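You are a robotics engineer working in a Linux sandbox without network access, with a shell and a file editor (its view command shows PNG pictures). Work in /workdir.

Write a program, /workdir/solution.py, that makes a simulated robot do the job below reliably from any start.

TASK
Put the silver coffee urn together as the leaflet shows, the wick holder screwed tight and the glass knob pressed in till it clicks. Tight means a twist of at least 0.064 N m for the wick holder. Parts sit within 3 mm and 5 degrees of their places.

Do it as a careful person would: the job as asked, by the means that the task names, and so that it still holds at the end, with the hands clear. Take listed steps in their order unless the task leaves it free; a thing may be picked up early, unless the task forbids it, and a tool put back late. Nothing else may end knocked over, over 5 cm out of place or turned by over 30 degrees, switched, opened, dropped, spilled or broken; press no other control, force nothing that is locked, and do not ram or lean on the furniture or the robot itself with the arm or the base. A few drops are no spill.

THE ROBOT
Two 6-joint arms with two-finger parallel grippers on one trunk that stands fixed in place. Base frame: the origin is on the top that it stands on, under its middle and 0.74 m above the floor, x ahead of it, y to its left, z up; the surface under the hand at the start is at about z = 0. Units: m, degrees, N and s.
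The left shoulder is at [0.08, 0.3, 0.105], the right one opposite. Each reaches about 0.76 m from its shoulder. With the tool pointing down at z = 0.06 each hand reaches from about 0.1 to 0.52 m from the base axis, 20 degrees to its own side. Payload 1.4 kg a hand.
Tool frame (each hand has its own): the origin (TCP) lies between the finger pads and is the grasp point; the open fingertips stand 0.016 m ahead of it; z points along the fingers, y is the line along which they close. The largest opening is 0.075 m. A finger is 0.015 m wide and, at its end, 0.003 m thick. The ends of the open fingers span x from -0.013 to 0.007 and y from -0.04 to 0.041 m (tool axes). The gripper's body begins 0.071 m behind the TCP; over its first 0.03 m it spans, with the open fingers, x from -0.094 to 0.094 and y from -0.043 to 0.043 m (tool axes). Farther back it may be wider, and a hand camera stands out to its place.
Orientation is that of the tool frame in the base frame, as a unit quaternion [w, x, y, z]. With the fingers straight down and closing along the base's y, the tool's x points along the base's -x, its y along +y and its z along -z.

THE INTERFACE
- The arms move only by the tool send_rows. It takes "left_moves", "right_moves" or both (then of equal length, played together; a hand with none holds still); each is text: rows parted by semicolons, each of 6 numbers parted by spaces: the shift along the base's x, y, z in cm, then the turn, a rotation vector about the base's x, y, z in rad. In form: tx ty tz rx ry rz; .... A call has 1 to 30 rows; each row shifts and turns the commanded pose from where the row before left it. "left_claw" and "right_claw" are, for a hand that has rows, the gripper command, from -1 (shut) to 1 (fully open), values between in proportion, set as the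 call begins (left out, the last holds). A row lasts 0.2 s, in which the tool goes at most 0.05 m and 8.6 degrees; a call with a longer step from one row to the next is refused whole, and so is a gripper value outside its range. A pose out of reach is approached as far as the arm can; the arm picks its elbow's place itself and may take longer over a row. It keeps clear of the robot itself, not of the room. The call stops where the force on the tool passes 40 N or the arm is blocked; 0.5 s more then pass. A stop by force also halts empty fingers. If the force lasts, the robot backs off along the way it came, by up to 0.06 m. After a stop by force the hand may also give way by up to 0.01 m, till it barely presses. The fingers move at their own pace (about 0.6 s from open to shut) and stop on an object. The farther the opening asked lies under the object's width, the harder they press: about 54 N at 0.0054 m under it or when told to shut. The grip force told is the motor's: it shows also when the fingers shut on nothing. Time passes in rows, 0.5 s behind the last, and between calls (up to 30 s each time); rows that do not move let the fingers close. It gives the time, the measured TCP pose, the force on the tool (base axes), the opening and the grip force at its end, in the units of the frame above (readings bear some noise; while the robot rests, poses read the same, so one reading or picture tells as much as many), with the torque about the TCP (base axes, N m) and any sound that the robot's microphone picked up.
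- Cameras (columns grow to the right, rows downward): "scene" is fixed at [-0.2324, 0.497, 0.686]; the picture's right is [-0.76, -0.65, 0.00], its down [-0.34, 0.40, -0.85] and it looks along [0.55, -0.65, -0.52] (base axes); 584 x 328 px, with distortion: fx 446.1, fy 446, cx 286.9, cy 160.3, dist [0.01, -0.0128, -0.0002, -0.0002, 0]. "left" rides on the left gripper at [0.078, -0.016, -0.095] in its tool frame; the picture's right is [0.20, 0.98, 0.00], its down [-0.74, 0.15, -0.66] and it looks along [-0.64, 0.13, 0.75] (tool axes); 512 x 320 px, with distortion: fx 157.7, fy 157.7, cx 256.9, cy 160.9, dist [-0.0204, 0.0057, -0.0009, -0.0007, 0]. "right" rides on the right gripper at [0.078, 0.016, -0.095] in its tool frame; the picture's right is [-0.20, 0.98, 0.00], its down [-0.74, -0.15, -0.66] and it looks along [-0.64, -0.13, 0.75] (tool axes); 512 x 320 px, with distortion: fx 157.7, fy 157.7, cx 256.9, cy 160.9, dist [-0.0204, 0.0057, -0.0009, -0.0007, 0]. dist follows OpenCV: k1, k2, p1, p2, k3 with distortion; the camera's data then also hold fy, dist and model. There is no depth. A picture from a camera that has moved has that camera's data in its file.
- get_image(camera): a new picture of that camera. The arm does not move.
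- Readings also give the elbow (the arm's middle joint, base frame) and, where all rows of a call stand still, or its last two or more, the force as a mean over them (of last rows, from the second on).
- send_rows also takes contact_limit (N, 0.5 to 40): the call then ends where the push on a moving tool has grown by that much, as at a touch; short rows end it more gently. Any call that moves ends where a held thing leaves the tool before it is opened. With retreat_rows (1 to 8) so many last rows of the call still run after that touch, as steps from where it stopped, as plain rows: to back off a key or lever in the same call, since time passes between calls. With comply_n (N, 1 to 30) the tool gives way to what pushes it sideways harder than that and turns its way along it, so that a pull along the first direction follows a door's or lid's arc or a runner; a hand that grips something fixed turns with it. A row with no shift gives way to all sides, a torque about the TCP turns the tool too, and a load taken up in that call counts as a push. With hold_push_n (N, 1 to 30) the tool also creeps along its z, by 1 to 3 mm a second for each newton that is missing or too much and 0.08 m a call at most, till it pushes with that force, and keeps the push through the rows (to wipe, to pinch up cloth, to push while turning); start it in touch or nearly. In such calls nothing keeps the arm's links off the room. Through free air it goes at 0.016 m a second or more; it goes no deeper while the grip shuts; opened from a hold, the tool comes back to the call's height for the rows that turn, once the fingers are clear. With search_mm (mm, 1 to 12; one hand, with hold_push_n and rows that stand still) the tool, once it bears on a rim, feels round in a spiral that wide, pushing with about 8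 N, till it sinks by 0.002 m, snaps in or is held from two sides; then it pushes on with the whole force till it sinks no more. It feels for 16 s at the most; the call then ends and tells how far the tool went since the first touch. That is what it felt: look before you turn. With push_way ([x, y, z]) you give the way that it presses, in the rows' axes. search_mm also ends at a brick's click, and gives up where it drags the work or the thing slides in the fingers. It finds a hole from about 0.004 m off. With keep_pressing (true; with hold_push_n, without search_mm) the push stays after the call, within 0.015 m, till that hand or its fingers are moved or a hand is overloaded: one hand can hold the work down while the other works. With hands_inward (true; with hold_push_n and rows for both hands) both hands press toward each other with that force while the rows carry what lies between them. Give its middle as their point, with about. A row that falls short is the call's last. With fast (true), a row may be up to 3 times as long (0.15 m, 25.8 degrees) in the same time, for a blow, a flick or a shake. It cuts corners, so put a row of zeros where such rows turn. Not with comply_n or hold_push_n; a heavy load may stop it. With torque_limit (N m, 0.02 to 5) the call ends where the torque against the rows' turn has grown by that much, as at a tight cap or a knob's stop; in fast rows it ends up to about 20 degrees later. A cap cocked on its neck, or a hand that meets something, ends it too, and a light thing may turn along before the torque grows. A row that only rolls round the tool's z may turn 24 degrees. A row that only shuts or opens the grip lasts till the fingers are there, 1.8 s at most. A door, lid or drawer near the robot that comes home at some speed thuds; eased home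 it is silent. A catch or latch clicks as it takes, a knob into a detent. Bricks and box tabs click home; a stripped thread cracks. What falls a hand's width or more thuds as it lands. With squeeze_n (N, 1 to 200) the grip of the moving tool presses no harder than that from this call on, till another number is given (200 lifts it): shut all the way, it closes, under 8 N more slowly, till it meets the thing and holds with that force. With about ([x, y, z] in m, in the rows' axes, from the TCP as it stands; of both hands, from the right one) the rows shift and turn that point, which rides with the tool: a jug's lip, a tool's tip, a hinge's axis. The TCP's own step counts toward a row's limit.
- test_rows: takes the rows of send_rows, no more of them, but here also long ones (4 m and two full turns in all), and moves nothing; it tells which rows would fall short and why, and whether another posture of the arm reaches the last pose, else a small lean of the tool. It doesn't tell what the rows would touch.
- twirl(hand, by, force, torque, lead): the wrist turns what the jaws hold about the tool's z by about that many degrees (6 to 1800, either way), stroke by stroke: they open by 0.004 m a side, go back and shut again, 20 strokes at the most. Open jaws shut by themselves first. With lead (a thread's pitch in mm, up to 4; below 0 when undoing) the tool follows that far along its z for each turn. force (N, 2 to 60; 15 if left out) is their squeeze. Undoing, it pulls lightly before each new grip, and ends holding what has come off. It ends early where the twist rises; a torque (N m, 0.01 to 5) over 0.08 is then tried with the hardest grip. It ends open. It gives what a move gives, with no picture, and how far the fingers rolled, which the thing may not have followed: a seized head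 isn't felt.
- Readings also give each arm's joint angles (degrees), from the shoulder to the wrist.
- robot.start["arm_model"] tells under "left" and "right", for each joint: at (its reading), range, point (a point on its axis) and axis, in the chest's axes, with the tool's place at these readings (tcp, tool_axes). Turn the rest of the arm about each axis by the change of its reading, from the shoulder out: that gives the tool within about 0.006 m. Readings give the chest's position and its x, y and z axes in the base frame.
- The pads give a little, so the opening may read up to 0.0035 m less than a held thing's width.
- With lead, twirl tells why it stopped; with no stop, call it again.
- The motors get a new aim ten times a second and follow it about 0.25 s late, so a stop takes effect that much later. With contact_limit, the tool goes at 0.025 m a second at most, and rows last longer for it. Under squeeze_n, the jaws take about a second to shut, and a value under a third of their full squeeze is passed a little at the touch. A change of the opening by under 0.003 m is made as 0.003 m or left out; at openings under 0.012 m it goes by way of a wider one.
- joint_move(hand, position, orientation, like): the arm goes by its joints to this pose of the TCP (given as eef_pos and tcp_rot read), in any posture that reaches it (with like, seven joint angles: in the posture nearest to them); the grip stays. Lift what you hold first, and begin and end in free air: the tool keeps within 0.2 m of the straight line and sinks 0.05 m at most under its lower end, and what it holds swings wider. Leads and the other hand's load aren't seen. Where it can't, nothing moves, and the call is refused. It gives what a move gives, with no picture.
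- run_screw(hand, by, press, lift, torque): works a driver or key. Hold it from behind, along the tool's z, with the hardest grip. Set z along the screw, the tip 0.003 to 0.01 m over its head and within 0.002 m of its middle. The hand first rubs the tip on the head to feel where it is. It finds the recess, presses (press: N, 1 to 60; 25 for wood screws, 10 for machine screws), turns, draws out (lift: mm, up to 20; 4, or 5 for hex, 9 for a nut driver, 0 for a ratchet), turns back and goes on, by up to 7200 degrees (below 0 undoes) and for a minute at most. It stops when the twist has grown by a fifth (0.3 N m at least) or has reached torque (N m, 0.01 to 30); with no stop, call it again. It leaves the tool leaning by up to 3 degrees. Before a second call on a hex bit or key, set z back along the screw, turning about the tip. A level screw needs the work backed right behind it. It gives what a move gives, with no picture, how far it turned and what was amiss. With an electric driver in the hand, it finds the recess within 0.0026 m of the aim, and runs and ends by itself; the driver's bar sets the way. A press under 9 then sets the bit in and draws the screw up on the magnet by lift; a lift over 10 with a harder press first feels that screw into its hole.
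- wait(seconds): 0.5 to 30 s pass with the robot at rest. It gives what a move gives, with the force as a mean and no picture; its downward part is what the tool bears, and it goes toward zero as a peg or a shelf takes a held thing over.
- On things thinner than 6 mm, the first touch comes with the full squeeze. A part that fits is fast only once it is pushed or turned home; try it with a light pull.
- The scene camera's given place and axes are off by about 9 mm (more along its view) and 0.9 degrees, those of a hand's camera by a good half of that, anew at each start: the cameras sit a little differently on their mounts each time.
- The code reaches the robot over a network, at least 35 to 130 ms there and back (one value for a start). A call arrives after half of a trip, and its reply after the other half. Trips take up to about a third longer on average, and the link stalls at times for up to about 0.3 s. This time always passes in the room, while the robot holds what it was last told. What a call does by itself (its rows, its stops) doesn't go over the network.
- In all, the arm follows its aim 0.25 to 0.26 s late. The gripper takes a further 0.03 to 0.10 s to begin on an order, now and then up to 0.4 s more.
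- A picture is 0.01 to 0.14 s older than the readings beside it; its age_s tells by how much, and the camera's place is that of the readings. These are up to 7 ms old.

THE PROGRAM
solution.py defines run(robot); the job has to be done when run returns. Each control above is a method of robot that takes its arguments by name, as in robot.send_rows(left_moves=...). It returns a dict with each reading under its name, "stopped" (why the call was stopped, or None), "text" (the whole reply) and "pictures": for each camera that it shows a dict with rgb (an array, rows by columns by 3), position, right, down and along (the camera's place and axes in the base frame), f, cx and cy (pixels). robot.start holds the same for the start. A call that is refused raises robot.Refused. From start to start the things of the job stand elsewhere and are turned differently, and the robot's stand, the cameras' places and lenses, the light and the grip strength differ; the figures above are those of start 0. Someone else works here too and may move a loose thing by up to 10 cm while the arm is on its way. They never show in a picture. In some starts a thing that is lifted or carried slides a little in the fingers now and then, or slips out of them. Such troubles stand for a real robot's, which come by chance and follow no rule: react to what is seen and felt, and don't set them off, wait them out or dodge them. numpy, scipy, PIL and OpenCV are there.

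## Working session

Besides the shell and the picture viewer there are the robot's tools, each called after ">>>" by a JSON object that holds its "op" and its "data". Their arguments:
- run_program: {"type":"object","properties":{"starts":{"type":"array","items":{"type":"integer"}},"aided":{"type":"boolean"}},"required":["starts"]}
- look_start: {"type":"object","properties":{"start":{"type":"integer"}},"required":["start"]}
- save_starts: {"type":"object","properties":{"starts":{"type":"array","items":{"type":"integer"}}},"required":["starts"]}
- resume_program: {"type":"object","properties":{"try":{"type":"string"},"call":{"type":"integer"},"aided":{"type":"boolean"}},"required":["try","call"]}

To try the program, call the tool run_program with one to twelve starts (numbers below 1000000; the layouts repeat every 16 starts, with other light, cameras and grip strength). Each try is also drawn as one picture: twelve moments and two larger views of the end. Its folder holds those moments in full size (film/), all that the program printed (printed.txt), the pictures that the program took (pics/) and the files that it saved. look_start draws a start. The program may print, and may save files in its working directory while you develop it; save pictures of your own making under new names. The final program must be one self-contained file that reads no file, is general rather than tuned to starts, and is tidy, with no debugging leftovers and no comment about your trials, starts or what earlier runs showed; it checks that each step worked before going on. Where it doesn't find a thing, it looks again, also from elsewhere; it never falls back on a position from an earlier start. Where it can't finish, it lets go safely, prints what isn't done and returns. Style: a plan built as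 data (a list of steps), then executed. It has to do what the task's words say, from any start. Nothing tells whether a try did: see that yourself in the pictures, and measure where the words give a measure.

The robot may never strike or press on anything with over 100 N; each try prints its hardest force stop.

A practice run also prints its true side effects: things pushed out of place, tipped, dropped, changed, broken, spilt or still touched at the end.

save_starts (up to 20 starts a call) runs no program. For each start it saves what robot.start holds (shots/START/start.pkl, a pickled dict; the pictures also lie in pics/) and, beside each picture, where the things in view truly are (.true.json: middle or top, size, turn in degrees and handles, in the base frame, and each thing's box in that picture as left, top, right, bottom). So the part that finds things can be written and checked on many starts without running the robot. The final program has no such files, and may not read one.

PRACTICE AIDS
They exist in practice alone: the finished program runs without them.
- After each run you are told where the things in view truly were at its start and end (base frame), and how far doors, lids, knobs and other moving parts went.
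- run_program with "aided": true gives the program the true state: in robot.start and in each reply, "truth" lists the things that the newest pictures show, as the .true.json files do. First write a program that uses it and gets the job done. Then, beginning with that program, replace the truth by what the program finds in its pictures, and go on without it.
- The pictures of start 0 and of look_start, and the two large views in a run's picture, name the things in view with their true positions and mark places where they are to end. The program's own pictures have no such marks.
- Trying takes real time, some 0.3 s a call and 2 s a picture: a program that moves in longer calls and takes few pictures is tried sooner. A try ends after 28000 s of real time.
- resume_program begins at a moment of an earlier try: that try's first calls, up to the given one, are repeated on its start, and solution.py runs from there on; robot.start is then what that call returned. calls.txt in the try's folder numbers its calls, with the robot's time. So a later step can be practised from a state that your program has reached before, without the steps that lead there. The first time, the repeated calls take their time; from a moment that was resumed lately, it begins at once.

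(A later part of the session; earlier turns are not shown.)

View /workdir/v/a.png

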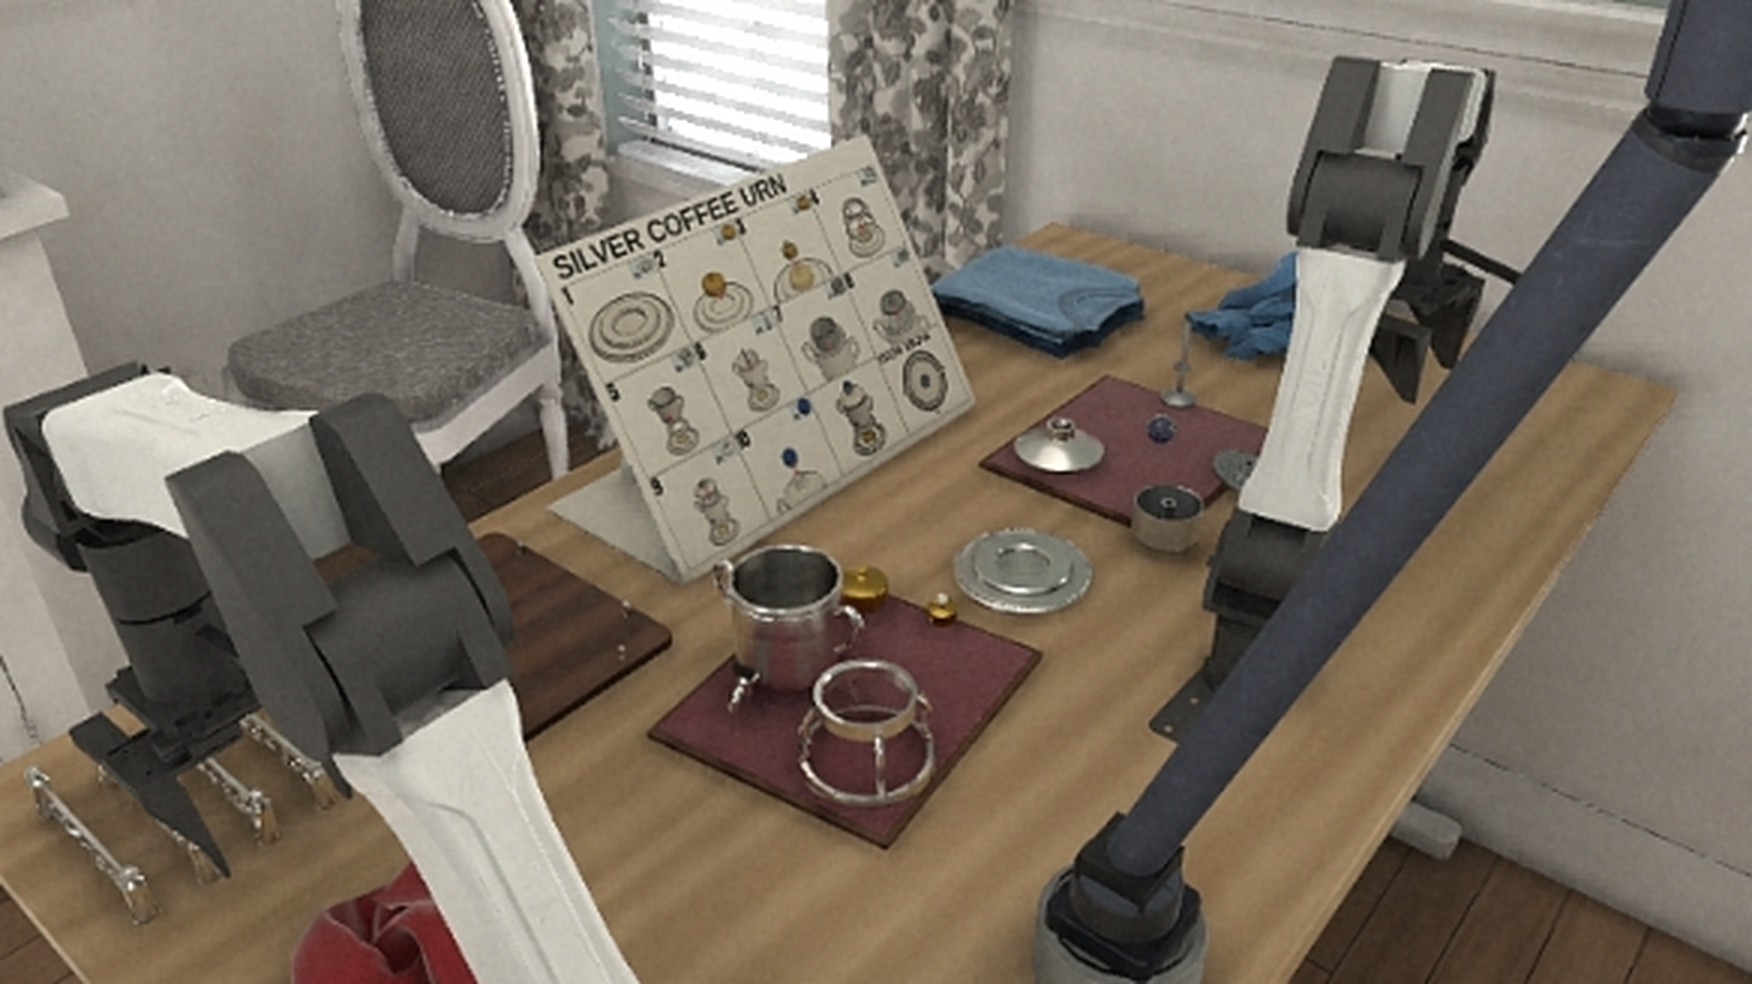

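```bash
cd /workdir; python3 -c "
from PIL import Image
for g in range(2):
    W=Image.new('RGB',(584*3,328*3))
    for i in range(8):
        im=Image.open(f'shots/{g*8+i}/pics/000_scene.png'); W.paste(im,((i%3)*584,(i//3)*328))
    W.save(f'v/m{g}.png')
"
python3 - <<'E'
import json,pickle
for s in range(16):
    t=json.load(open(f'/workdir/shots/{s}/pics/000_scene.true.json'))['things']
    d=pickle.load(open(f'/workdir/shots/{s}/start.pkl','rb'))
    print('==',s, d['left_eef_pos'], d['right_eef_pos'], d['pictures']['scene']['position'], d['chest position'])
    for o in t:
        if 'size' in o and o['name']!='gallery rail': print('   ',o['name'],o['centre'],o['size'],o['yaw'],o['tilt'])
        elif o['name']!='gallery rail': print('   ',o['name'],o['centre'])
E
```

```text
== 0 [0.397, 0.2965, 0.1075] [0.086, -0.6409, 0.1267] [-0.2324  0.497   0.686 ] [-0.0001, 0.0001, 0.1049]
    urn plinth [0.275, -0.305, 0.007] [0.124, 0.124, 0.014] -84.0 0
    spirit burner [0.354, -0.181, 0.023] [0.045, 0.045, 0.03] 178.0 0
    urn stand [0.229, -0.038, 0.039] [0.1, 0.1, 0.062] -82.0 0
    urn pot [0.338, -0.06, 0.052] [0.142, 0.119, 0.088] -172.0 0
    pump stem [0.317, -0.656, 0.053] [0.036, 0.036, 0.09] 57.0 0
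    coffee basket [0.206, -0.429, 0.024] [0.06, 0.06, 0.032] -108.0 0
    spreader plate [0.196, -0.568, 0.014] [0.062, 0.062, 0.013] -47.0 14
    urn lid [0.355, -0.485, 0.025] [0.087, 0.087, 0.034] -90.0 0
    wick holder [0.286, -0.202, 0.019] [0.026, 0.026, 0.022] -72.0 0
    glass knob [0.291, -0.571, 0.022] [0.027, 0.027, 0.027] 28.0 0
    red napkin [0.315, 0.264, 0.022]
    basket board [0.305, -0.545, 0.004] [0.24, 0.21, 0.008] -90.0 0
== 1 [0.3961, 0.2967, 0.1165] [0.3979, -0.2972, 0.1217] [-0.2617 -0.2888  0.8183] [0.0, -0.0, 0.105]
    urn plinth [0.328, 0.085, 0.007] [0.124, 0.124, 0.014] 3.0 0
    spirit burner [0.228, 0.255, 0.023] [0.045, 0.045, 0.03] 95.0 0
    urn stand [0.193, 0.436, 0.036] [0.1, 0.1, 0.062] -33.0 6
    urn pot [0.36, 0.336, 0.052] [0.142, 0.119, 0.088] -180.0 0
    pump stem [0.395, -0.173, 0.053] [0.036, 0.036, 0.09] -54.0 0
    coffee basket [0.258, -0.053, 0.024] [0.06, 0.06, 0.032] -157.0 0
    spreader plate [0.296, -0.251, 0.015] [0.062, 0.062, 0.013] -16.0 0
    urn lid [0.355, -0.085, 0.025] [0.087, 0.087, 0.034] -90.0 0
    wick holder [0.384, 0.244, 0.019] [0.026, 0.026, 0.022] -62.0 0
    glass knob [0.203, -0.239, 0.022] [0.027, 0.027, 0.027] 139.0 0
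    pot board [0.305, 0.315, 0.004] [0.24, 0.21, 0.008] -90.0 0
    folded t-shirt [0.565, -0.36, 0.031] [0.189, 0.229, 0.021] 91.0 0
    folded t-shirt [0.555, -0.364, 0.01] [0.189, 0.229, 0.021] 89.0 0
    basket board [0.305, -0.145, 0.004] [0.24, 0.21, 0.008] -90.0 0
    sailboat t-shirt [0.296, -0.497, 0.032]
    napkin holder [0.558, 0.47, 0.011] [0.24, 0.24, 0.022] -90.0 0
== 2 [0.3966, 0.2965, 0.1169] [0.3948, -0.297, 0.1228] [-0.2177  0.1566  1.3392] [0.0, -0.0001, 0.105]
    urn plinth [0.216, 0.036, 0.007] [0.124, 0.124, 0.014] 178.0 0
    spirit burner [0.225, 0.213, 0.023] [0.045, 0.045, 0.03] 136.0 0
    urn stand [0.188, 0.374, 0.036] [0.1, 0.1, 0.062] 91.0 6
    urn pot [0.35, 0.289, 0.052] [0.142, 0.119, 0.088] 180.0 0
    pump stem [0.362, -0.224, 0.053] [0.036, 0.036, 0.09] 26.0 0
    coffee basket [0.344, -0.302, 0.024] [0.06, 0.06, 0.032] 68.0 0
    spreader plate [0.245, -0.217, 0.015] [0.062, 0.062, 0.013] -90.0 0
    urn lid [0.343, -0.121, 0.025] [0.087, 0.087, 0.034] 96.0 0
    wick holder [0.217, 0.284, 0.019] [0.026, 0.026, 0.022] 162.0 0
    glass knob [0.253, -0.292, 0.022] [0.027, 0.027, 0.027] -147.0 0
    pot board [0.294, 0.267, 0.004] [0.24, 0.21, 0.008] -90.0 0
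    basket board [0.305, -0.195, 0.004] [0.24, 0.21, 0.008] -90.0 0
    folded t-shirt [0.565, -0.41, 0.031] [0.189, 0.229, 0.021] 91.0 0
    folded t-shirt [0.555, -0.414, 0.01] [0.189, 0.229, 0.021] 89.0 0
    napkin holder [0.558, 0.42, 0.011] [0.24, 0.24, 0.022] -90.0 0
    sailboat t-shirt [0.296, -0.547, 0.032]
== 3 [0.397, 0.2968, 0.1167] [0.3967, -0.2969, 0.1217] [-0.1462 -0.4251  0.7584] [-0.0002, 0.0001, 0.1049]
    urn plinth [0.262, 0.094, 0.007] [0.124, 0.124, 0.014] -22.0 0
    spirit burner [0.229, 0.235, 0.023] [0.045, 0.045, 0.03] -18.0 0
    urn stand [0.208, 0.345, 0.039] [0.1, 0.1, 0.062] 100.0 0
    urn pot [0.36, 0.336, 0.052] [0.142, 0.119, 0.088] -180.0 0
    pump stem [0.37, -0.23, 0.053] [0.036, 0.036, 0.09] -90.0 0
    coffee basket [0.249, -0.1, 0.024] [0.06, 0.06, 0.032] -81.0 0
    spreader plate [0.253, -0.199, 0.015] [0.062, 0.062, 0.013] 14.0 0
    urn lid [0.355, -0.085, 0.025] [0.087, 0.087, 0.034] -90.0 0
    wick holder [0.321, 0.216, 0.019] [0.026, 0.026, 0.022] -166.0 0
    glass knob [0.328, -0.161, 0.022] [0.027, 0.027, 0.027] 34.0 0
    pot board [0.305, 0.315, 0.004] [0.24, 0.21, 0.008] -90.0 0
    folded t-shirt [0.565, -0.36, 0.031] [0.189, 0.229, 0.021] 91.0 0
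    folded t-shirt [0.555, -0.364, 0.01] [0.189, 0.229, 0.021] 89.0 0
    basket board [0.305, -0.145, 0.004] [0.24, 0.21, 0.008] -90.0 0
    sailboat t-shirt [0.296, -0.497, 0.032]
    napkin holder [0.558, 0.47, 0.011] [0.24, 0.24, 0.022] -90.0 0
== 4 [0.397, 0.2963, 0.1258] [0.3953, -0.2965, 0.1272] [-0.2919  0.9296  1.4681] [-0.0, 0.0, 0.1049]
    urn plinth [0.265, 0.085, 0.007] [0.124, 0.124, 0.014] -90.0 0
    urn stand [0.187, 0.409, 0.036] [0.1, 0.1, 0.062] 21.0 6
    urn pot [0.36, 0.336, 0.052] [0.142, 0.119, 0.088] -180.0 0
    pump stem [0.399, -0.185, 0.053] [0.036, 0.036, 0.09] -32.0 0
    coffee basket [0.257, -0.041, 0.024] [0.06, 0.06, 0.032] -24.0 0
    spreader plate [0.211, -0.227, 0.015] [0.062, 0.062, 0.013] -71.0 0
    urn lid [0.355, -0.085, 0.025] [0.087, 0.087, 0.034] -90.0 0
    wick holder [0.225, 0.273, 0.019] [0.026, 0.026, 0.022] -47.0 0
    glass knob [0.282, -0.189, 0.022] [0.027, 0.027, 0.027] -111.0 0
    pot board [0.305, 0.315, 0.004] [0.24, 0.21, 0.008] -90.0 0
    folded t-shirt [0.565, -0.36, 0.031] [0.189, 0.229, 0.021] 91.0 0
    folded t-shirt [0.555, -0.364, 0.01] [0.189, 0.229, 0.021] 89.0 0
    basket board [0.305, -0.145, 0.004] [0.24, 0.21, 0.008] -90.0 0
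    sailboat t-shirt [0.296, -0.497, 0.032]
    napkin holder [0.558, 0.47, 0.011] [0.24, 0.24, 0.022] -90.0 0
    urn leaflet [0.584, 0.019, 0.133] [0.42, 0.193, 0.265] -89.0 0
== 5 [0.396, 0.2969, 0.1169] [0.3968, -0.2968, 0.1218] [-0.069  -0.409   0.8477] [0.0001, -0.0, 0.1051]
    urn plinth [0.238, 0.077, 0.007] [0.124, 0.124, 0.014] 38.0 0
    spirit burner [0.188, 0.22, 0.022] [0.045, 0.045, 0.03] 54.0 21
    urn stand [0.201, 0.385, 0.039] [0.1, 0.1, 0.062] 110.0 0
    urn pot [0.35, 0.338, 0.052] [0.142, 0.119, 0.088] -178.0 0
    pump stem [0.376, -0.194, 0.053] [0.036, 0.036, 0.09] -76.0 0
    coffee basket [0.243, -0.078, 0.024] [0.06, 0.06, 0.032] -91.0 0
    spreader plate [0.192, -0.164, 0.014] [0.062, 0.062, 0.013] -123.0 14
    urn lid [0.353, -0.094, 0.025] [0.087, 0.087, 0.034] -91.0 0
    wick holder [0.374, 0.236, 0.019] [0.026, 0.026, 0.022] -31.0 0
    pot board [0.296, 0.314, 0.004] [0.24, 0.21, 0.008] -88.0 0
    folded t-shirt [0.565, -0.36, 0.031] [0.189, 0.229, 0.021] 91.0 0
    folded t-shirt [0.555, -0.364, 0.01] [0.189, 0.229, 0.021] 89.0 0
    basket board [0.302, -0.154, 0.004] [0.24, 0.21, 0.008] -91.0 0
    sailboat t-shirt [0.296, -0.497, 0.032]
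    napkin holder [0.558, 0.47, 0.011] [0.24, 0.24, 0.022] -90.0 0
    urn leaflet [0.543, 0.051, 0.133] [0.42, 0.193, 0.265] -88.0 0
== 6 [0.395, 0.2968, 0.1177] [0.3959, -0.2964, 0.1228] [ 0.0811 -0.1089  0.9906] [0.0002, 0.0, 0.105]
    urn plinth [0.286, 0.085, 0.007] [0.124, 0.124, 0.014] 18.0 0
    spirit burner [0.224, 0.217, 0.023] [0.045, 0.045, 0.03] -178.0 0
    urn stand [0.252, 0.369, 0.039] [0.1, 0.1, 0.062] -89.0 0
    urn pot [0.358, 0.334, 0.052] [0.142, 0.119, 0.088] -179.0 0
    pump stem [0.329, -0.22, 0.053] [0.036, 0.036, 0.09] 47.0 0
    coffee basket [0.248, -0.042, 0.024] [0.06, 0.06, 0.032] 97.0 0
    spreader plate [0.228, -0.23, 0.015] [0.062, 0.062, 0.013] -154.0 0
    urn lid [0.355, -0.085, 0.025] [0.087, 0.087, 0.034] -90.0 0
    wick holder [0.309, 0.234, 0.019] [0.026, 0.026, 0.022] -89.0 0
    glass knob [0.43, -0.177, 0.014] [0.027, 0.027, 0.027] -91.0 90
    pot board [0.303, 0.312, 0.004] [0.24, 0.21, 0.008] -89.0 0
    folded t-shirt [0.565, -0.36, 0.031] [0.189, 0.229, 0.021] 91.0 0
    folded t-shirt [0.555, -0.364, 0.01] [0.189, 0.229, 0.021] 89.0 0
    basket board [0.305, -0.145, 0.004] [0.24, 0.21, 0.008] -90.0 0
    sailboat t-shirt [0.296, -0.497, 0.032]
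    napkin holder [0.558, 0.47, 0.011] [0.24, 0.24, 0.022] -90.0 0
== 7 [0.396, 0.2968, 0.1169] [0.397, -0.2964, 0.122] [-0.4754  1.205   1.0629] [0.0, -0.0002, 0.105]
    urn plinth [0.318, 0.09, 0.007] [0.124, 0.124, 0.014] -166.0 0
    spirit burner [0.189, 0.207, 0.02] [0.045, 0.045, 0.03] 107.0 16
    urn stand [0.255, 0.373, 0.039] [0.1, 0.1, 0.062] -90.0 0
    urn pot [0.36, 0.336, 0.052] [0.142, 0.119, 0.088] -180.0 0
    pump stem [0.36, -0.165, 0.053] [0.036, 0.036, 0.09] 26.0 0
    coffee basket [0.239, -0.052, 0.024] [0.06, 0.06, 0.032] 159.0 0
    spreader plate [0.204, -0.159, 0.015] [0.062, 0.062, 0.013] -54.0 0
    urn lid [0.343, -0.07, 0.025] [0.087, 0.087, 0.034] 88.0 0
    wick holder [0.358, 0.228, 0.019] [0.026, 0.026, 0.022] -98.0 0
    glass knob [0.296, -0.21, 0.022] [0.027, 0.027, 0.027] 28.0 0
    pot board [0.305, 0.315, 0.004] [0.24, 0.21, 0.008] -90.0 0
    folded t-shirt [0.565, -0.36, 0.031] [0.189, 0.229, 0.021] 91.0 0
    folded t-shirt [0.555, -0.364, 0.01] [0.189, 0.229, 0.021] 89.0 0
    basket board [0.305, -0.145, 0.004] [0.24, 0.21, 0.008] -90.0 0
    sailboat t-shirt [0.296, -0.497, 0.032]
    napkin holder [0.558, 0.47, 0.011] [0.24, 0.24, 0.022] -90.0 0
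== 8 [0.3966, 0.2968, 0.1171] [0.3966, -0.2965, 0.1219] [-0.8551  1.0166  0.9695] [-0.0001, 0.0001, 0.105]
    urn plinth [0.219, 0.085, 0.007] [0.124, 0.124, 0.014] -142.0 0
    spirit burner [0.258, 0.241, 0.023] [0.045, 0.045, 0.03] 94.0 0
    urn stand [0.192, 0.4, 0.037] [0.1, 0.1, 0.062] 76.0 7
    urn pot [0.353, 0.338, 0.052] [0.142, 0.119, 0.088] -179.0 0
    pump stem [0.203, -0.233, 0.053] [0.036, 0.036, 0.09] 83.0 0
    coffee basket [0.204, -0.064, 0.024] [0.06, 0.06, 0.032] 106.0 0
    spreader plate [0.367, -0.226, 0.015] [0.062, 0.062, 0.013] 81.0 0
    urn lid [0.329, -0.073, 0.025] [0.087, 0.087, 0.034] -117.0 0
    wick holder [0.367, 0.213, 0.019] [0.026, 0.026, 0.022] -74.0 0
    glass knob [0.239, -0.145, 0.022] [0.027, 0.027, 0.027] -32.0 0
    pot board [0.298, 0.316, 0.004] [0.24, 0.21, 0.008] -89.0 0
    folded t-shirt [0.565, -0.36, 0.031] [0.189, 0.229, 0.021] 91.0 0
    folded t-shirt [0.555, -0.364, 0.01] [0.189, 0.229, 0.021] 89.0 0
    basket board [0.305, -0.145, 0.004] [0.24, 0.21, 0.008] -90.0 0
    sailboat t-shirt [0.296, -0.497, 0.032]
    napkin holder [0.558, 0.47, 0.011] [0.24, 0.24, 0.022] -90.0 0
== 9 [0.3976, 0.2965, 0.1175] [0.3972, -0.2965, 0.1222] [-0.2993  0.726   1.1447] [-0.0, -0.0002, 0.105]
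    urn plinth [0.221, 0.087, 0.007] [0.124, 0.124, 0.014] 144.0 0
    spirit burner [0.248, 0.282, 0.023] [0.045, 0.045, 0.03] -19.0 0
    urn stand [0.19, 0.433, 0.036] [0.1, 0.1, 0.062] -34.0 5
    urn pot [0.36, 0.336, 0.052] [0.142, 0.119, 0.088] -180.0 0
    pump stem [0.328, -0.176, 0.053] [0.036, 0.036, 0.09] 2.0 0
    coffee basket [0.194, -0.06, 0.023] [0.06, 0.06, 0.032] -46.0 15
    spreader plate [0.337, -0.255, 0.015] [0.062, 0.062, 0.013] -39.0 0
    urn lid [0.355, -0.085, 0.025] [0.087, 0.087, 0.034] -90.0 0
    wick holder [0.306, 0.206, 0.019] [0.026, 0.026, 0.022] 91.0 0
    glass knob [0.258, -0.262, 0.022] [0.027, 0.027, 0.027] -178.0 0
    pot board [0.305, 0.315, 0.004] [0.24, 0.21, 0.008] -90.0 0
    folded t-shirt [0.565, -0.36, 0.031] [0.189, 0.229, 0.021] 91.0 0
    folded t-shirt [0.555, -0.364, 0.01] [0.189, 0.229, 0.021] 89.0 0
    basket board [0.305, -0.145, 0.004] [0.24, 0.21, 0.008] -90.0 0
    sailboat t-shirt [0.296, -0.497, 0.032]
    napkin holder [0.558, 0.47, 0.011] [0.24, 0.24, 0.022] -90.0 0
== 10 [0.3963, 0.2969, 0.124] [0.0861, -0.6406, 0.1276] [ 0.1425 -0.8456  0.8854] [0.0, -0.0, 0.1049]
    urn plinth [0.224, -0.343, 0.007] [0.124, 0.124, 0.014] 86.0 0
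    spirit burner [0.204, -0.154, 0.023] [0.045, 0.045, 0.03] -139.0 0
    urn stand [0.22, -0.048, 0.039] [0.1, 0.1, 0.062] -83.0 0
    urn pot [0.329, -0.07, 0.052] [0.142, 0.119, 0.088] -173.0 0
    pump stem [0.371, -0.654, 0.053] [0.036, 0.036, 0.09] 105.0 0
    coffee basket [0.23, -0.479, 0.024] [0.06, 0.06, 0.032] 5.0 0
    spreader plate [0.245, -0.567, 0.015] [0.062, 0.062, 0.013] -90.0 0
    urn lid [0.346, -0.489, 0.025] [0.087, 0.087, 0.034] 115.0 0
    wick holder [0.332, -0.164, 0.019] [0.026, 0.026, 0.022] 79.0 0
    glass knob [0.241, -0.645, 0.022] [0.027, 0.027, 0.027] -98.0 0
    red napkin [0.315, 0.264, 0.022]
    basket board [0.305, -0.545, 0.004] [0.24, 0.21, 0.008] -90.0 0
== 11 [0.398, 0.2962, 0.1182] [0.3963, -0.2971, 0.1224] [-0.2822  0.6215  1.1328] [0.0, 0.0001, 0.1052]
    urn plinth [0.222, 0.019, 0.007] [0.124, 0.124, 0.014] -90.0 0
    spirit burner [0.208, 0.195, 0.023] [0.045, 0.045, 0.03] -38.0 0
    urn stand [0.194, 0.369, 0.036] [0.1, 0.1, 0.062] 174.0 6
    urn pot [0.36, 0.286, 0.052] [0.142, 0.119, 0.088] -180.0 0
    pump stem [0.381, -0.276, 0.053] [0.036, 0.036, 0.09] 85.0 0
    coffee basket [0.252, -0.134, 0.024] [0.06, 0.06, 0.032] -136.0 0
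    spreader plate [0.216, -0.24, 0.015] [0.062, 0.062, 0.013] 85.0 0
    urn lid [0.355, -0.135, 0.025] [0.087, 0.087, 0.034] -90.0 0
    wick holder [0.29, 0.153, 0.019] [0.026, 0.026, 0.022] -126.0 0
    glass knob [0.323, -0.259, 0.022] [0.027, 0.027, 0.027] -62.0 0
    pot board [0.305, 0.265, 0.004] [0.24, 0.21, 0.008] -90.0 0
    basket board [0.305, -0.195, 0.004] [0.24, 0.21, 0.008] -90.0 0
    folded t-shirt [0.565, -0.41, 0.031] [0.189, 0.229, 0.021] 91.0 0
    folded t-shirt [0.555, -0.414, 0.01] [0.189, 0.229, 0.021] 89.0 0
    napkin holder [0.558, 0.42, 0.011] [0.24, 0.24, 0.022] -90.0 0
    sailboat t-shirt [0.296, -0.547, 0.032]
== 12 [0.3969, 0.2964, 0.117] [0.3967, -0.2964, 0.122] [-0.674   0.9278  1.2515] [-0.0001, 0.0, 0.105]
    urn plinth [0.232, 0.083, 0.007] [0.124, 0.124, 0.014] -75.0 0
    urn stand [0.214, 0.387, 0.039] [0.1, 0.1, 0.062] -77.0 0
    urn pot [0.325, 0.375, 0.052] [0.142, 0.119, 0.088] -167.0 0
    pump stem [0.37, -0.23, 0.053] [0.036, 0.036, 0.09] -90.0 0
    coffee basket [0.245, -0.07, 0.024] [0.06, 0.06, 0.032] -90.0 0
    spreader plate [0.196, -0.174, 0.014] [0.062, 0.062, 0.013] -172.0 14
    urn lid [0.349, -0.13, 0.025] [0.087, 0.087, 0.034] -180.0 0
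    wick holder [0.288, 0.233, 0.019] [0.026, 0.026, 0.022] 113.0 0
    glass knob [0.127, -0.226, 0.014] [0.027, 0.027, 0.027] -125.0 53
    pot board [0.276, 0.341, 0.004] [0.24, 0.21, 0.008] -77.0 0
    folded t-shirt [0.565, -0.36, 0.031] [0.189, 0.229, 0.021] 91.0 0
    folded t-shirt [0.555, -0.364, 0.01] [0.189, 0.229, 0.021] 89.0 0
    basket board [0.305, -0.145, 0.004] [0.24, 0.21, 0.008] -90.0 0
    sailboat t-shirt [0.296, -0.497, 0.032]
    napkin holder [0.558, 0.47, 0.011] [0.24, 0.24, 0.022] -90.0 0
    urn leaflet [0.531, 0.038, 0.133] [0.42, 0.193, 0.265] -91.0 0
== 13 [0.3965, 0.2968, 0.117] [0.3967, -0.2964, 0.122] [-0.3007 -0.4569  0.6932] [-0.0001, 0.0, 0.1049]
    urn plinth [0.268, 0.09, 0.007] [0.124, 0.124, 0.014] -8.0 0
    spirit burner [0.152, 0.23, 0.023] [0.045, 0.045, 0.03] 65.0 0
    urn stand [0.205, 0.373, 0.039] [0.1, 0.1, 0.062] -90.0 0
    urn pot [0.31, 0.336, 0.052] [0.142, 0.119, 0.088] -180.0 0
    pump stem [0.167, -0.126, 0.053] [0.036, 0.036, 0.09] -9.0 0
    coffee basket [0.162, -0.051, 0.024] [0.06, 0.06, 0.032] -63.0 0
    spreader plate [0.144, -0.22, 0.014] [0.062, 0.062, 0.013] -10.0 14
    urn lid [0.276, -0.147, 0.025] [0.087, 0.087, 0.034] 95.0 0
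    wick holder [0.298, 0.243, 0.019] [0.026, 0.026, 0.022] -64.0 0
    folded t-shirt [0.515, -0.36, 0.031] [0.189, 0.229, 0.021] 91.0 0
    folded t-shirt [0.505, -0.364, 0.01] [0.189, 0.229, 0.021] 89.0 0
    pot board [0.255, 0.315, 0.004] [0.24, 0.21, 0.008] -90.0 0
    napkin holder [0.508, 0.47, 0.011] [0.24, 0.24, 0.022] -90.0 0
    basket board [0.251, -0.154, 0.004] [0.24, 0.21, 0.008] -88.0 0
    sailboat t-shirt [0.246, -0.497, 0.032]
    urn leaflet [0.513, -0.003, 0.133] [0.42, 0.193, 0.265] -99.0 0
== 14 [0.3968, 0.2966, 0.1169] [0.3985, -0.2969, 0.1215] [-0.1791 -0.387   0.7964] [0.0, 0.0002, 0.105]
    urn plinth [0.267, 0.103, 0.007] [0.124, 0.124, 0.014] -91.0 0
    spirit burner [0.198, 0.213, 0.023] [0.045, 0.045, 0.03] 25.0 0
    urn stand [0.197, 0.36, 0.039] [0.1, 0.1, 0.062] 96.0 0
    urn pot [0.353, 0.341, 0.052] [0.142, 0.119, 0.088] 179.0 0
    coffee basket [0.188, -0.042, 0.022] [0.06, 0.06, 0.032] 8.0 12
    spreader plate [0.245, -0.167, 0.015] [0.062, 0.062, 0.013] -90.0 0
    urn lid [0.334, -0.059, 0.025] [0.087, 0.087, 0.034] 162.0 0
    wick holder [0.337, 0.209, 0.019] [0.026, 0.026, 0.022] 138.0 0
    glass knob [0.309, -0.165, 0.022] [0.027, 0.027, 0.027] -51.0 0
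    pot board [0.297, 0.321, 0.004] [0.24, 0.21, 0.008] -91.0 0
    folded t-shirt [0.565, -0.36, 0.031] [0.189, 0.229, 0.021] 91.0 0
    folded t-shirt [0.555, -0.364, 0.01] [0.189, 0.229, 0.021] 89.0 0
    basket board [0.305, -0.145, 0.004] [0.24, 0.21, 0.008] -90.0 0
    sailboat t-shirt [0.296, -0.497, 0.032]
    urn leaflet [0.565, 0.102, 0.133] [0.42, 0.193, 0.265] -85.0 0
    napkin holder [0.558, 0.47, 0.011] [0.24, 0.24, 0.022] -90.0 0
== 15 [0.3954, 0.2966, 0.117] [0.3968, -0.2966, 0.1219] [-0.2126 -0.3869  0.7799] [0.0001, -0.0, 0.105]
    urn plinth [0.272, 0.085, 0.007] [0.124, 0.124, 0.014] -176.0 0
    spirit burner [0.219, 0.216, 0.023] [0.045, 0.045, 0.03] 100.0 0
    urn stand [0.233, 0.364, 0.039] [0.1, 0.1, 0.062] -93.0 0
    urn pot [0.335, 0.321, 0.052] [0.142, 0.119, 0.088] 177.0 0
    pump stem [0.301, -0.232, 0.053] [0.036, 0.036, 0.09] -90.0 0
    coffee basket [0.234, -0.088, 0.024] [0.06, 0.06, 0.032] -81.0 0
    spreader plate [0.214, -0.231, 0.015] [0.062, 0.062, 0.013] -21.0 0
    urn lid [0.355, -0.085, 0.025] [0.087, 0.087, 0.034] -90.0 0
    wick holder [0.322, 0.233, 0.019] [0.026, 0.026, 0.022] 17.0 0
    glass knob [0.4, -0.172, 0.022] [0.027, 0.027, 0.027] 142.0 0
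    pot board [0.279, 0.303, 0.004] [0.24, 0.21, 0.008] -93.0 0
    folded t-shirt [0.565, -0.36, 0.031] [0.189, 0.229, 0.021] 91.0 0
    folded t-shirt [0.555, -0.364, 0.01] [0.189, 0.229, 0.021] 89.0 0
    basket board [0.305, -0.145, 0.004] [0.24, 0.21, 0.008] -90.0 0
    sailboat t-shirt [0.296, -0.497, 0.032]
    napkin holder [0.558, 0.47, 0.011] [0.24, 0.24, 0.022] -90.0 0
```

View /workdir/v/m0.png

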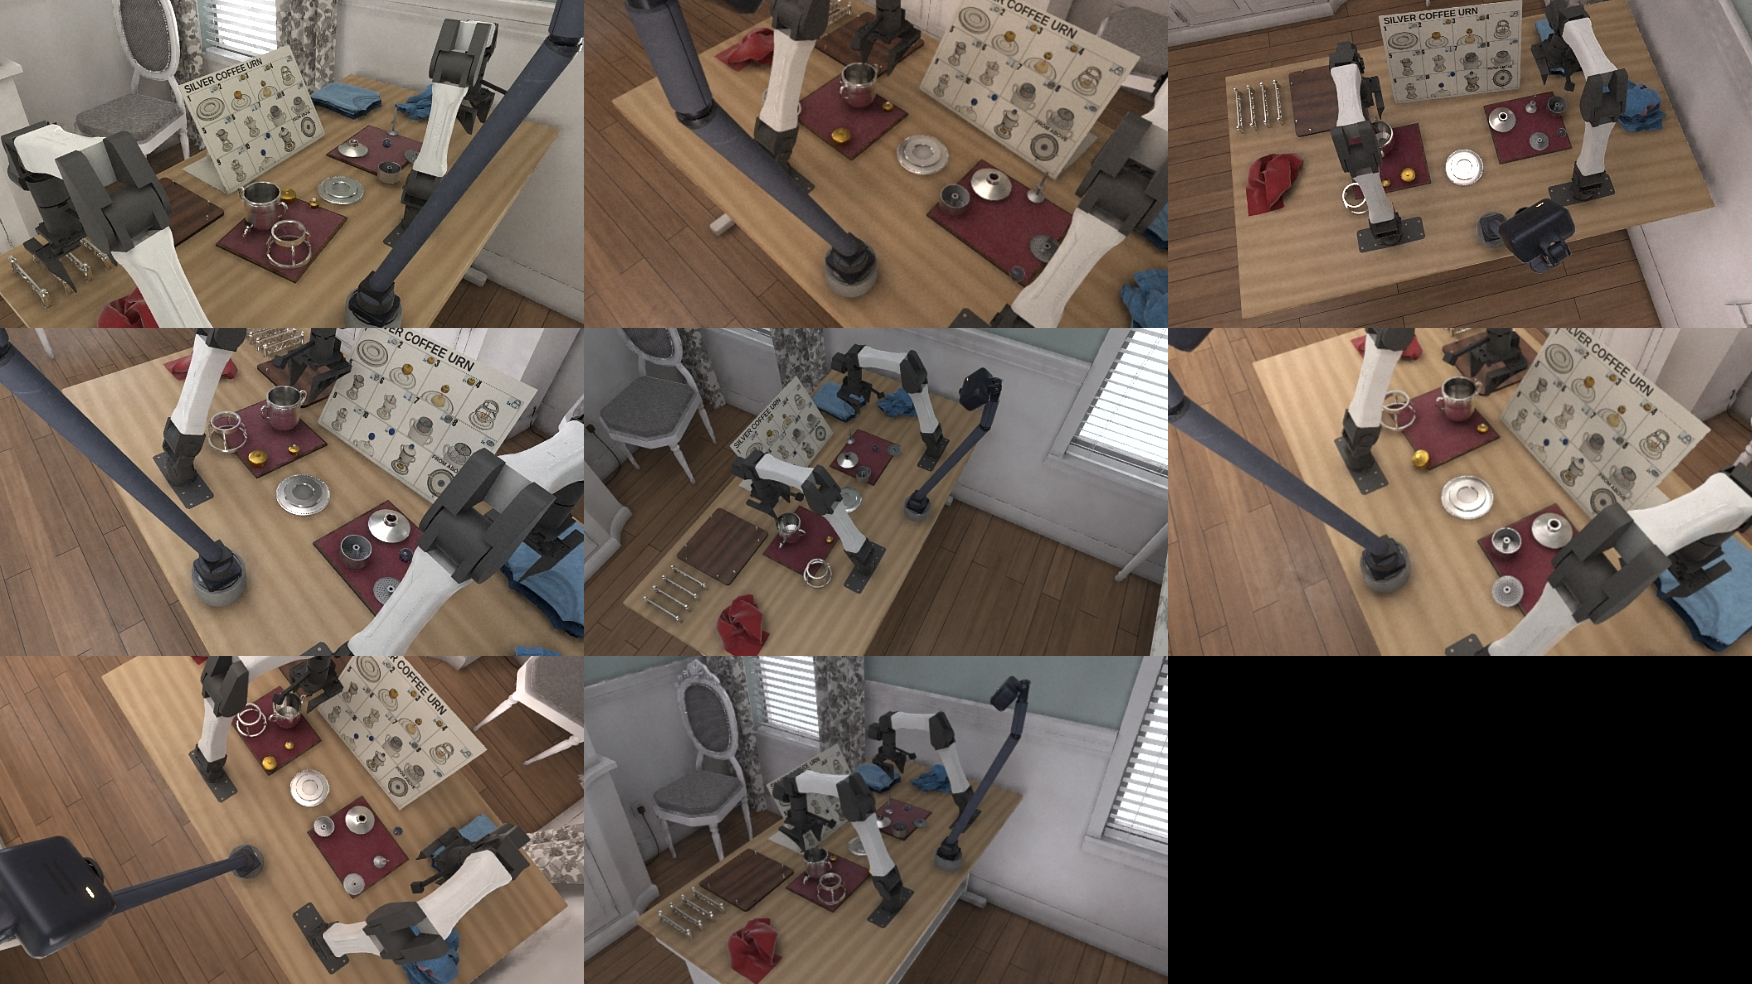

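View /workdir/v/m1.png

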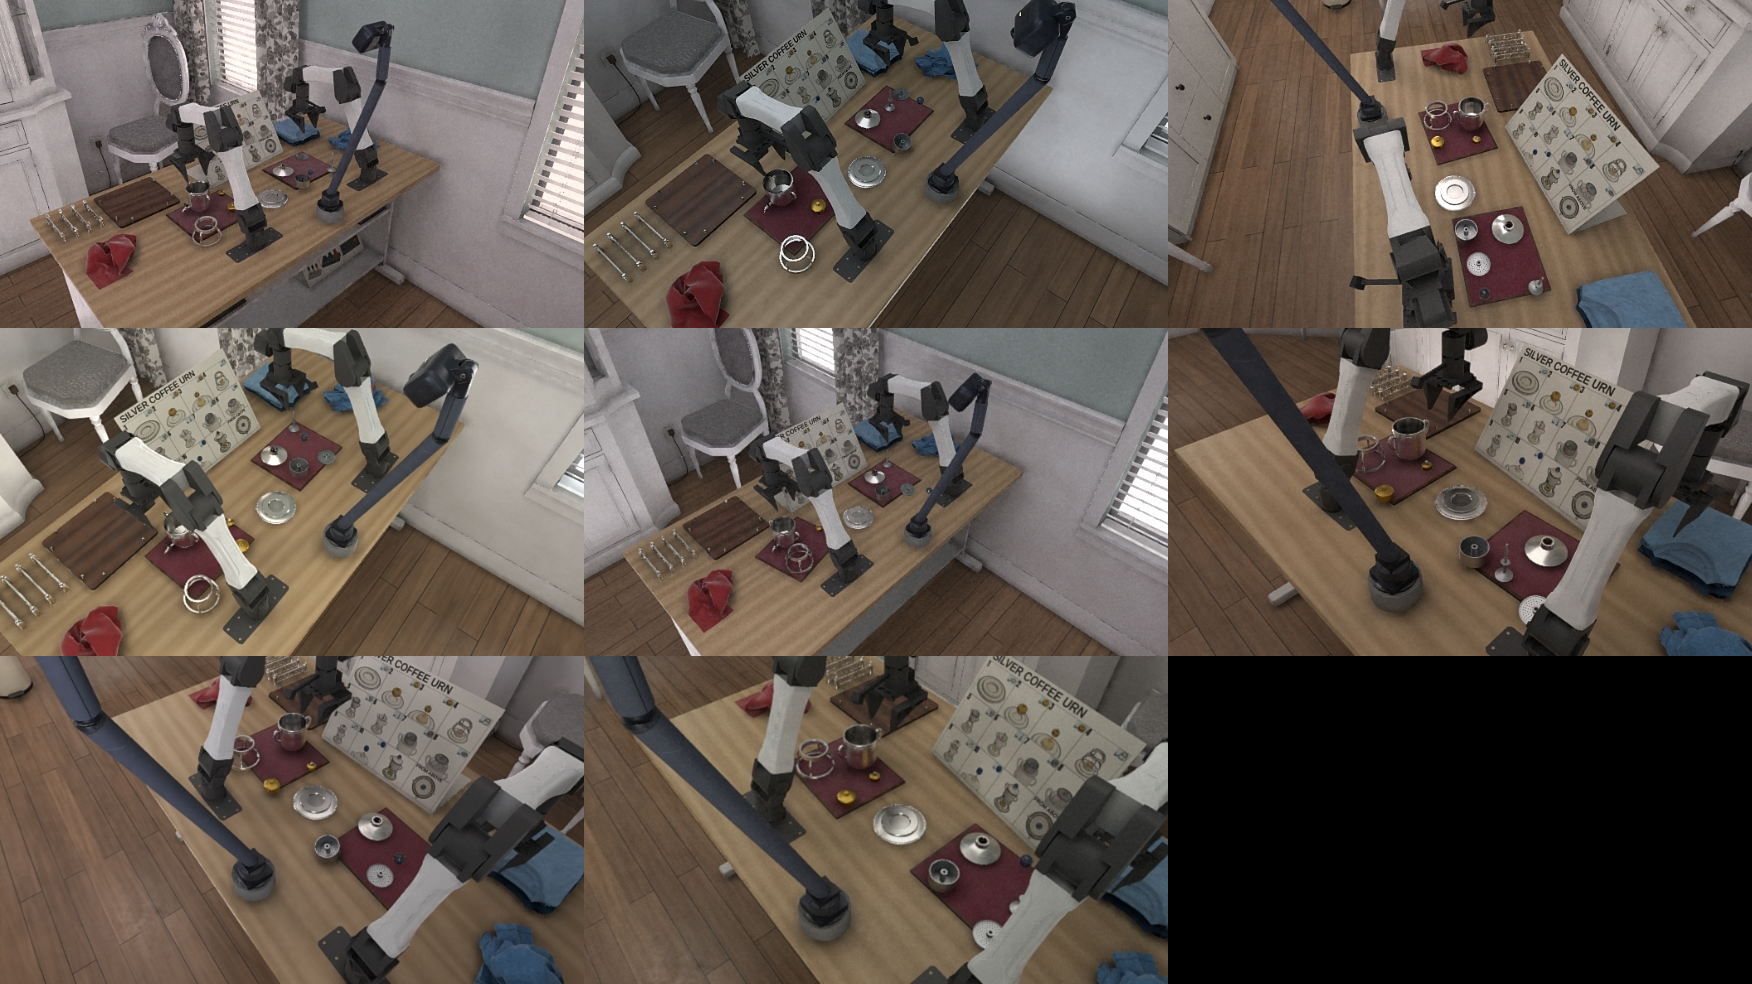

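```bash
cd /workdir; cat > solution.py <<'E'
import numpy as np, pickle, time
from scipy.spatial.transform import Rotation as R
def q2R(q): return R.from_quat([q[1],q[2],q[3],q[0]]).as_matrix()
DOWN=np.diag([-1.,1,-1])
def run(robot):
    st={'r':robot.start}
    print(robot.start.keys())
    def pose(h): return np.array(st['r'][h+'_eef_pos']), q2R(st['r'][h+'_tcp_rot'])
    def move(h,p,Rm,**kw):
        p0,R0=pose(h)
        d=np.array(p)-p0; rv=R.from_matrix(Rm@R0.T).as_rotvec()
        n=int(max(1,np.ceil(np.linalg.norm(d)/0.03),np.ceil(np.linalg.norm(rv)/0.12)))
        row=' '.join('%.4f'%v for v in list(d*100/n)+list(rv/n))
        r=robot.send_rows(**{h+'_moves':';'.join([row]*n)},**kw); st['r']=r
        p1,R1=pose(h)
        print('move',h,np.round(p,4),'err mm',np.round((p1-p)*1000,1),'deg',np.round(np.degrees(R.from_matrix(R1@Rm.T).as_rotvec()),2),r['stopped'],r[h+'_force'],r[h+'_joint angles'],r['time_s'],list(r.get('pictures',{}).keys()))
        return r
    def ori(yaw=0,pitch=0):
        return R.from_euler('z',yaw,degrees=True).as_matrix()@R.from_euler('y',-pitch,degrees=True).as_matrix()@DOWN
    r=move('right',[0.39,-0.29,0.22],ori())
    print(r['text']); print(r.keys())
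    r=robot.send_rows(right_moves='0 0 0 0 0 0'); print(r['text']); st['r']=r
    r=robot.send_rows(right_moves='0 0 0 0 0 0;0 0 0 0 0 0'); print(r['right_eef_pos']); st['r']=r
    r=robot.send_rows(right_moves='0.1 0 0 0 0 0'); print(r['right_eef_pos']); st['r']=r
    r=robot.send_rows(right_moves='0.1 0 0 0 0 0'); print(r['right_eef_pos']); st['r']=r
    r=robot.send_rows(right_moves='0.1 0 0 0 0 0'); print(r['right_eef_pos']); st['r']=r
    r=robot.send_rows(right_moves='0.1 0 0 0 0 0'); print(r['right_eef_pos']); st['r']=r
    r=robot.get_image(camera='right'); print(r.keys(), r['text'])
    print(robot.test_rows(right_moves='0 0 40 0 0 0'))
    for y in (-0.10,-0.03,0.04,0.11):
        for z in (0.13,0.22):
            move('right',[0.42,y,z],ori(0,20))
            robot.get_image(camera='right')
    move('right',[0.3,-0.15,0.2],ori(0,0)); robot.get_image(camera='right')
    move('right',[0.3,-0.15,0.2],ori(0,-30)); robot.get_image(camera='right')
    move('left',[0.39,0.3,0.22],ori(0,0)); robot.get_image(camera='left')
    move('left',[0.3,0.3,0.2],ori(0,-30)); robot.get_image(camera='left')
    robot.get_image(camera='scene')
E
```

```text
(no output)
```

>>> {"op": "run_program", "data": {"starts": [3], "aided": true}}

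```text
start 3: the program ran to its end; ended at 22 s after 34 calls; force stops 0; side effects: none; picture: runs/002_start3/film.png
truly, at the start (base frame, m): urn plinth middle [0.262, 0.094, 0.007], turned -22.0 degrees; spirit burner middle [0.229, 0.235, 0.023], turned -18.0 degrees; urn stand middle [0.208, 0.345, 0.039], turned 100.0 degrees; urn pot middle [0.36, 0.336, 0.052], turned -180.0 degrees; pump stem middle [0.37, -0.23, 0.053], turned -90.0 degrees; coffee basket middle [0.249, -0.1, 0.024], turned -81.0 degrees; spreader plate middle [0.253, -0.199, 0.015], turned 14.0 degrees; urn lid middle [0.355, -0.085, 0.025], turned -90.0 degrees; wick holder middle [0.321, 0.216, 0.019], turned -166.0 degrees; glass knob middle [0.328, -0.161, 0.022], turned 34.0 degrees; pot board middle [0.305, 0.315, 0.004], turned -90.0 degrees; folded t-shirt middle [0.565, -0.36, 0.031], turned 91.0 degrees; folded t-shirt middle [0.555, -0.364, 0.01], turned 89.0 degrees; basket board middle [0.305, -0.145, 0.004], turned -90.0 degrees; sailboat t-shirt middle [0.296, -0.497, 0.032], its own corners (two of the hem, then the upper outer ends) [[0.3, -0.576, 0.001], [0.292, -0.504, 0.001], [0.394, -0.448, 0.001], [0.219, -0.552, 0.001]], the middle of its top edge [0.318, -0.413, 0.005], 21% lying open; napkin holder middle [0.558, 0.47, 0.011], turned -90.0 degrees
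truly, at the end (base frame, m): urn plinth middle [0.262, 0.094, 0.007], turned -22.0 degrees; spirit burner middle [0.229, 0.235, 0.023], turned -18.0 degrees; urn stand middle [0.208, 0.345, 0.039], turned 100.0 degrees; urn pot middle [0.36, 0.336, 0.052], turned -180.0 degrees; pump stem middle [0.37, -0.23, 0.053], turned -90.0 degrees; coffee basket middle [0.249, -0.1, 0.024], turned -81.0 degrees; spreader plate middle [0.253, -0.199, 0.015], turned 14.0 degrees; urn lid middle [0.355, -0.085, 0.025], turned -90.0 degrees; wick holder middle [0.321, 0.216, 0.019], turned -166.0 degrees; glass knob middle [0.328, -0.161, 0.022], turned 34.0 degrees; pot board middle [0.305, 0.315, 0.004], turned -90.0 degrees; basket board middle [0.305, -0.145, 0.004], turned -90.0 degrees; urn leaflet middle [0.561, 0.082, 0.133], turned -83.0 degrees; napkin holder middle [0.558, 0.47, 0.011], turned -90.0 degrees; folded t-shirt middle [0.565, -0.36, 0.031], turned 91.0 degrees; folded t-shirt middle [0.555, -0.364, 0.01], turned 89.0 degrees
oot_top_z': [-0.002, 0.022]}, {'name': 'basket board', 'centre': [0.305, -0.145, 0.004], 'size': [0.24, 0.21, 0.008], 'yaw': -90.0, 'tilt': 0, 'foot_top_z': [0.0, 0.008]}, {'name': 'sailboat t-shirt', 'centre': [0.296, -0.497, 0.032], 'corners': [[0.413, -0.45, 0.008], [0.34, -0.398, 0.002], [0.196, -0.568, 0.004], [0.245, -0.598, 0.004]], 'top_z': 0.111, 'own_corners': [[0.3, -0.576, 0.001], [0.292, -0.504, 0.001], [0.394, -0.448, 0.001], [0.219, -0.552, 0.001]], 'lies_open': 0.21, 'neck': [0.318, -0.413, 0.005]}, {'name': 'napkin holder', 'centre': [0.558, 0.47, 0.011], 'size': [0.24, 0.24, 0.022], 'yaw': -90.0, 'tilt': 0, 'foot_top_z': [0.0, 0.022]}], 'pictures': {}}
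move right [ 0.42 -0.1   0.13] err mm [ 0.5 -1.2  2.5] deg [0.07 0.66 0.25] None [6.9, 3.4, 3.1] [29.8, 23.9, 0.0, 73.5, 65.5, 99.3, 28.2] 8.2 []
move right [ 0.42 -0.1   0.22] err mm [-0.7 -1.6 -2.8] deg [ 0.49 -0.98 -0.15] None [-8.3, -5.3, -7.0] [30.0, 29.5, 0.0, 44.9, 87.0, 100.0, 28.6] 9.5 []
move right [ 0.42 -0.03  0.13] err mm [1.3 1.7 4.3] deg [-0.21  0.3  -0.15] None [-8.8, -7.8, -4.9] [38.1, 36.2, 0.0, 54.1, 74.2, 102.2, 36.6] 11.2 []
move right [ 0.42 -0.03  0.22] err mm [  4.    4.3 -44.1] deg [ 0.72 -0.85 -0.11] None [-4.8, -4.9, -5.6] [38.2, 41.0, 0.0, 36.0, 85.9, 102.2, 36.6] 12.3 []
move right [0.42 0.04 0.13] err mm [  1.  -19.7  15.9] deg [ 1.15 -0.98  0.09] None [-2.5, -5.7, -2.7] [42.8, 48.4, 0.0, 30.2, 85.0, 103.2, 41.0] 13.7 []
move right [0.42 0.04 0.22] err mm [  3.  -17.9 -73. ] deg [ 1.62 -1.43  0.05] None [2.6, 2.3, -0.6] [42.7, 48.8, 0.0, 29.3, 84.9, 103.2, 41.0] 14.9 []
move right [0.42 0.11 0.13] err mm [  4.4 -81.   15.7] deg [ 2.19 -2.03  0.15] None [1.6, 1.9, 0.9] [43.2, 49.9, 0.0, 27.7, 84.6, 103.3, 41.4] 15.8 []
move right [0.42 0.11 0.22] err mm [  4.5 -79.9 -76. ] deg [ 1.96 -2.04  0.11] None [7.7, 5.6, 2.6] [43.4, 50.3, 0.0, 27.3, 84.7, 103.5, 41.6] 16.8 []
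move right [ 0.3  -0.15  0.2 ] err mm [ 32.9  57.7 -25.8] deg [-1.49 -6.42  0.46] None [2.8, 2.0, 0.9] [35.5, 21.7, 0.0, 66.4, 87.5, 94.9, 34.9] 18.7 []
move right [ 0.3  -0.15  0.2 ] err mm [ 32.4  56.2 -26.8] deg [ -1.03 -35.73   0.64] None [1.6, 1.3, 0.8] [35.0, 21.6, 0.0, 66.8, 87.5, 94.2, 34.5] 19.6 []
move left [0.39 0.3  0.22] err mm [  4.5  -2.8 -68.1] deg [-0.23  0.34  0.11] None [-3.4, 0.5, -2.3] [0.3, 25.1, 0.0, 67.7, 87.5, 89.8, 0.4] 20.9 []
move left [0.3 0.3 0.2] err mm [ 94.5  -2.6 -48.2] deg [ -0.19 -29.66   0.17] None [2.6, -0.9, 1.6] [0.3, 25.1, 0.0, 67.8, 87.4, 89.8, 0.4] 21.8 []
```

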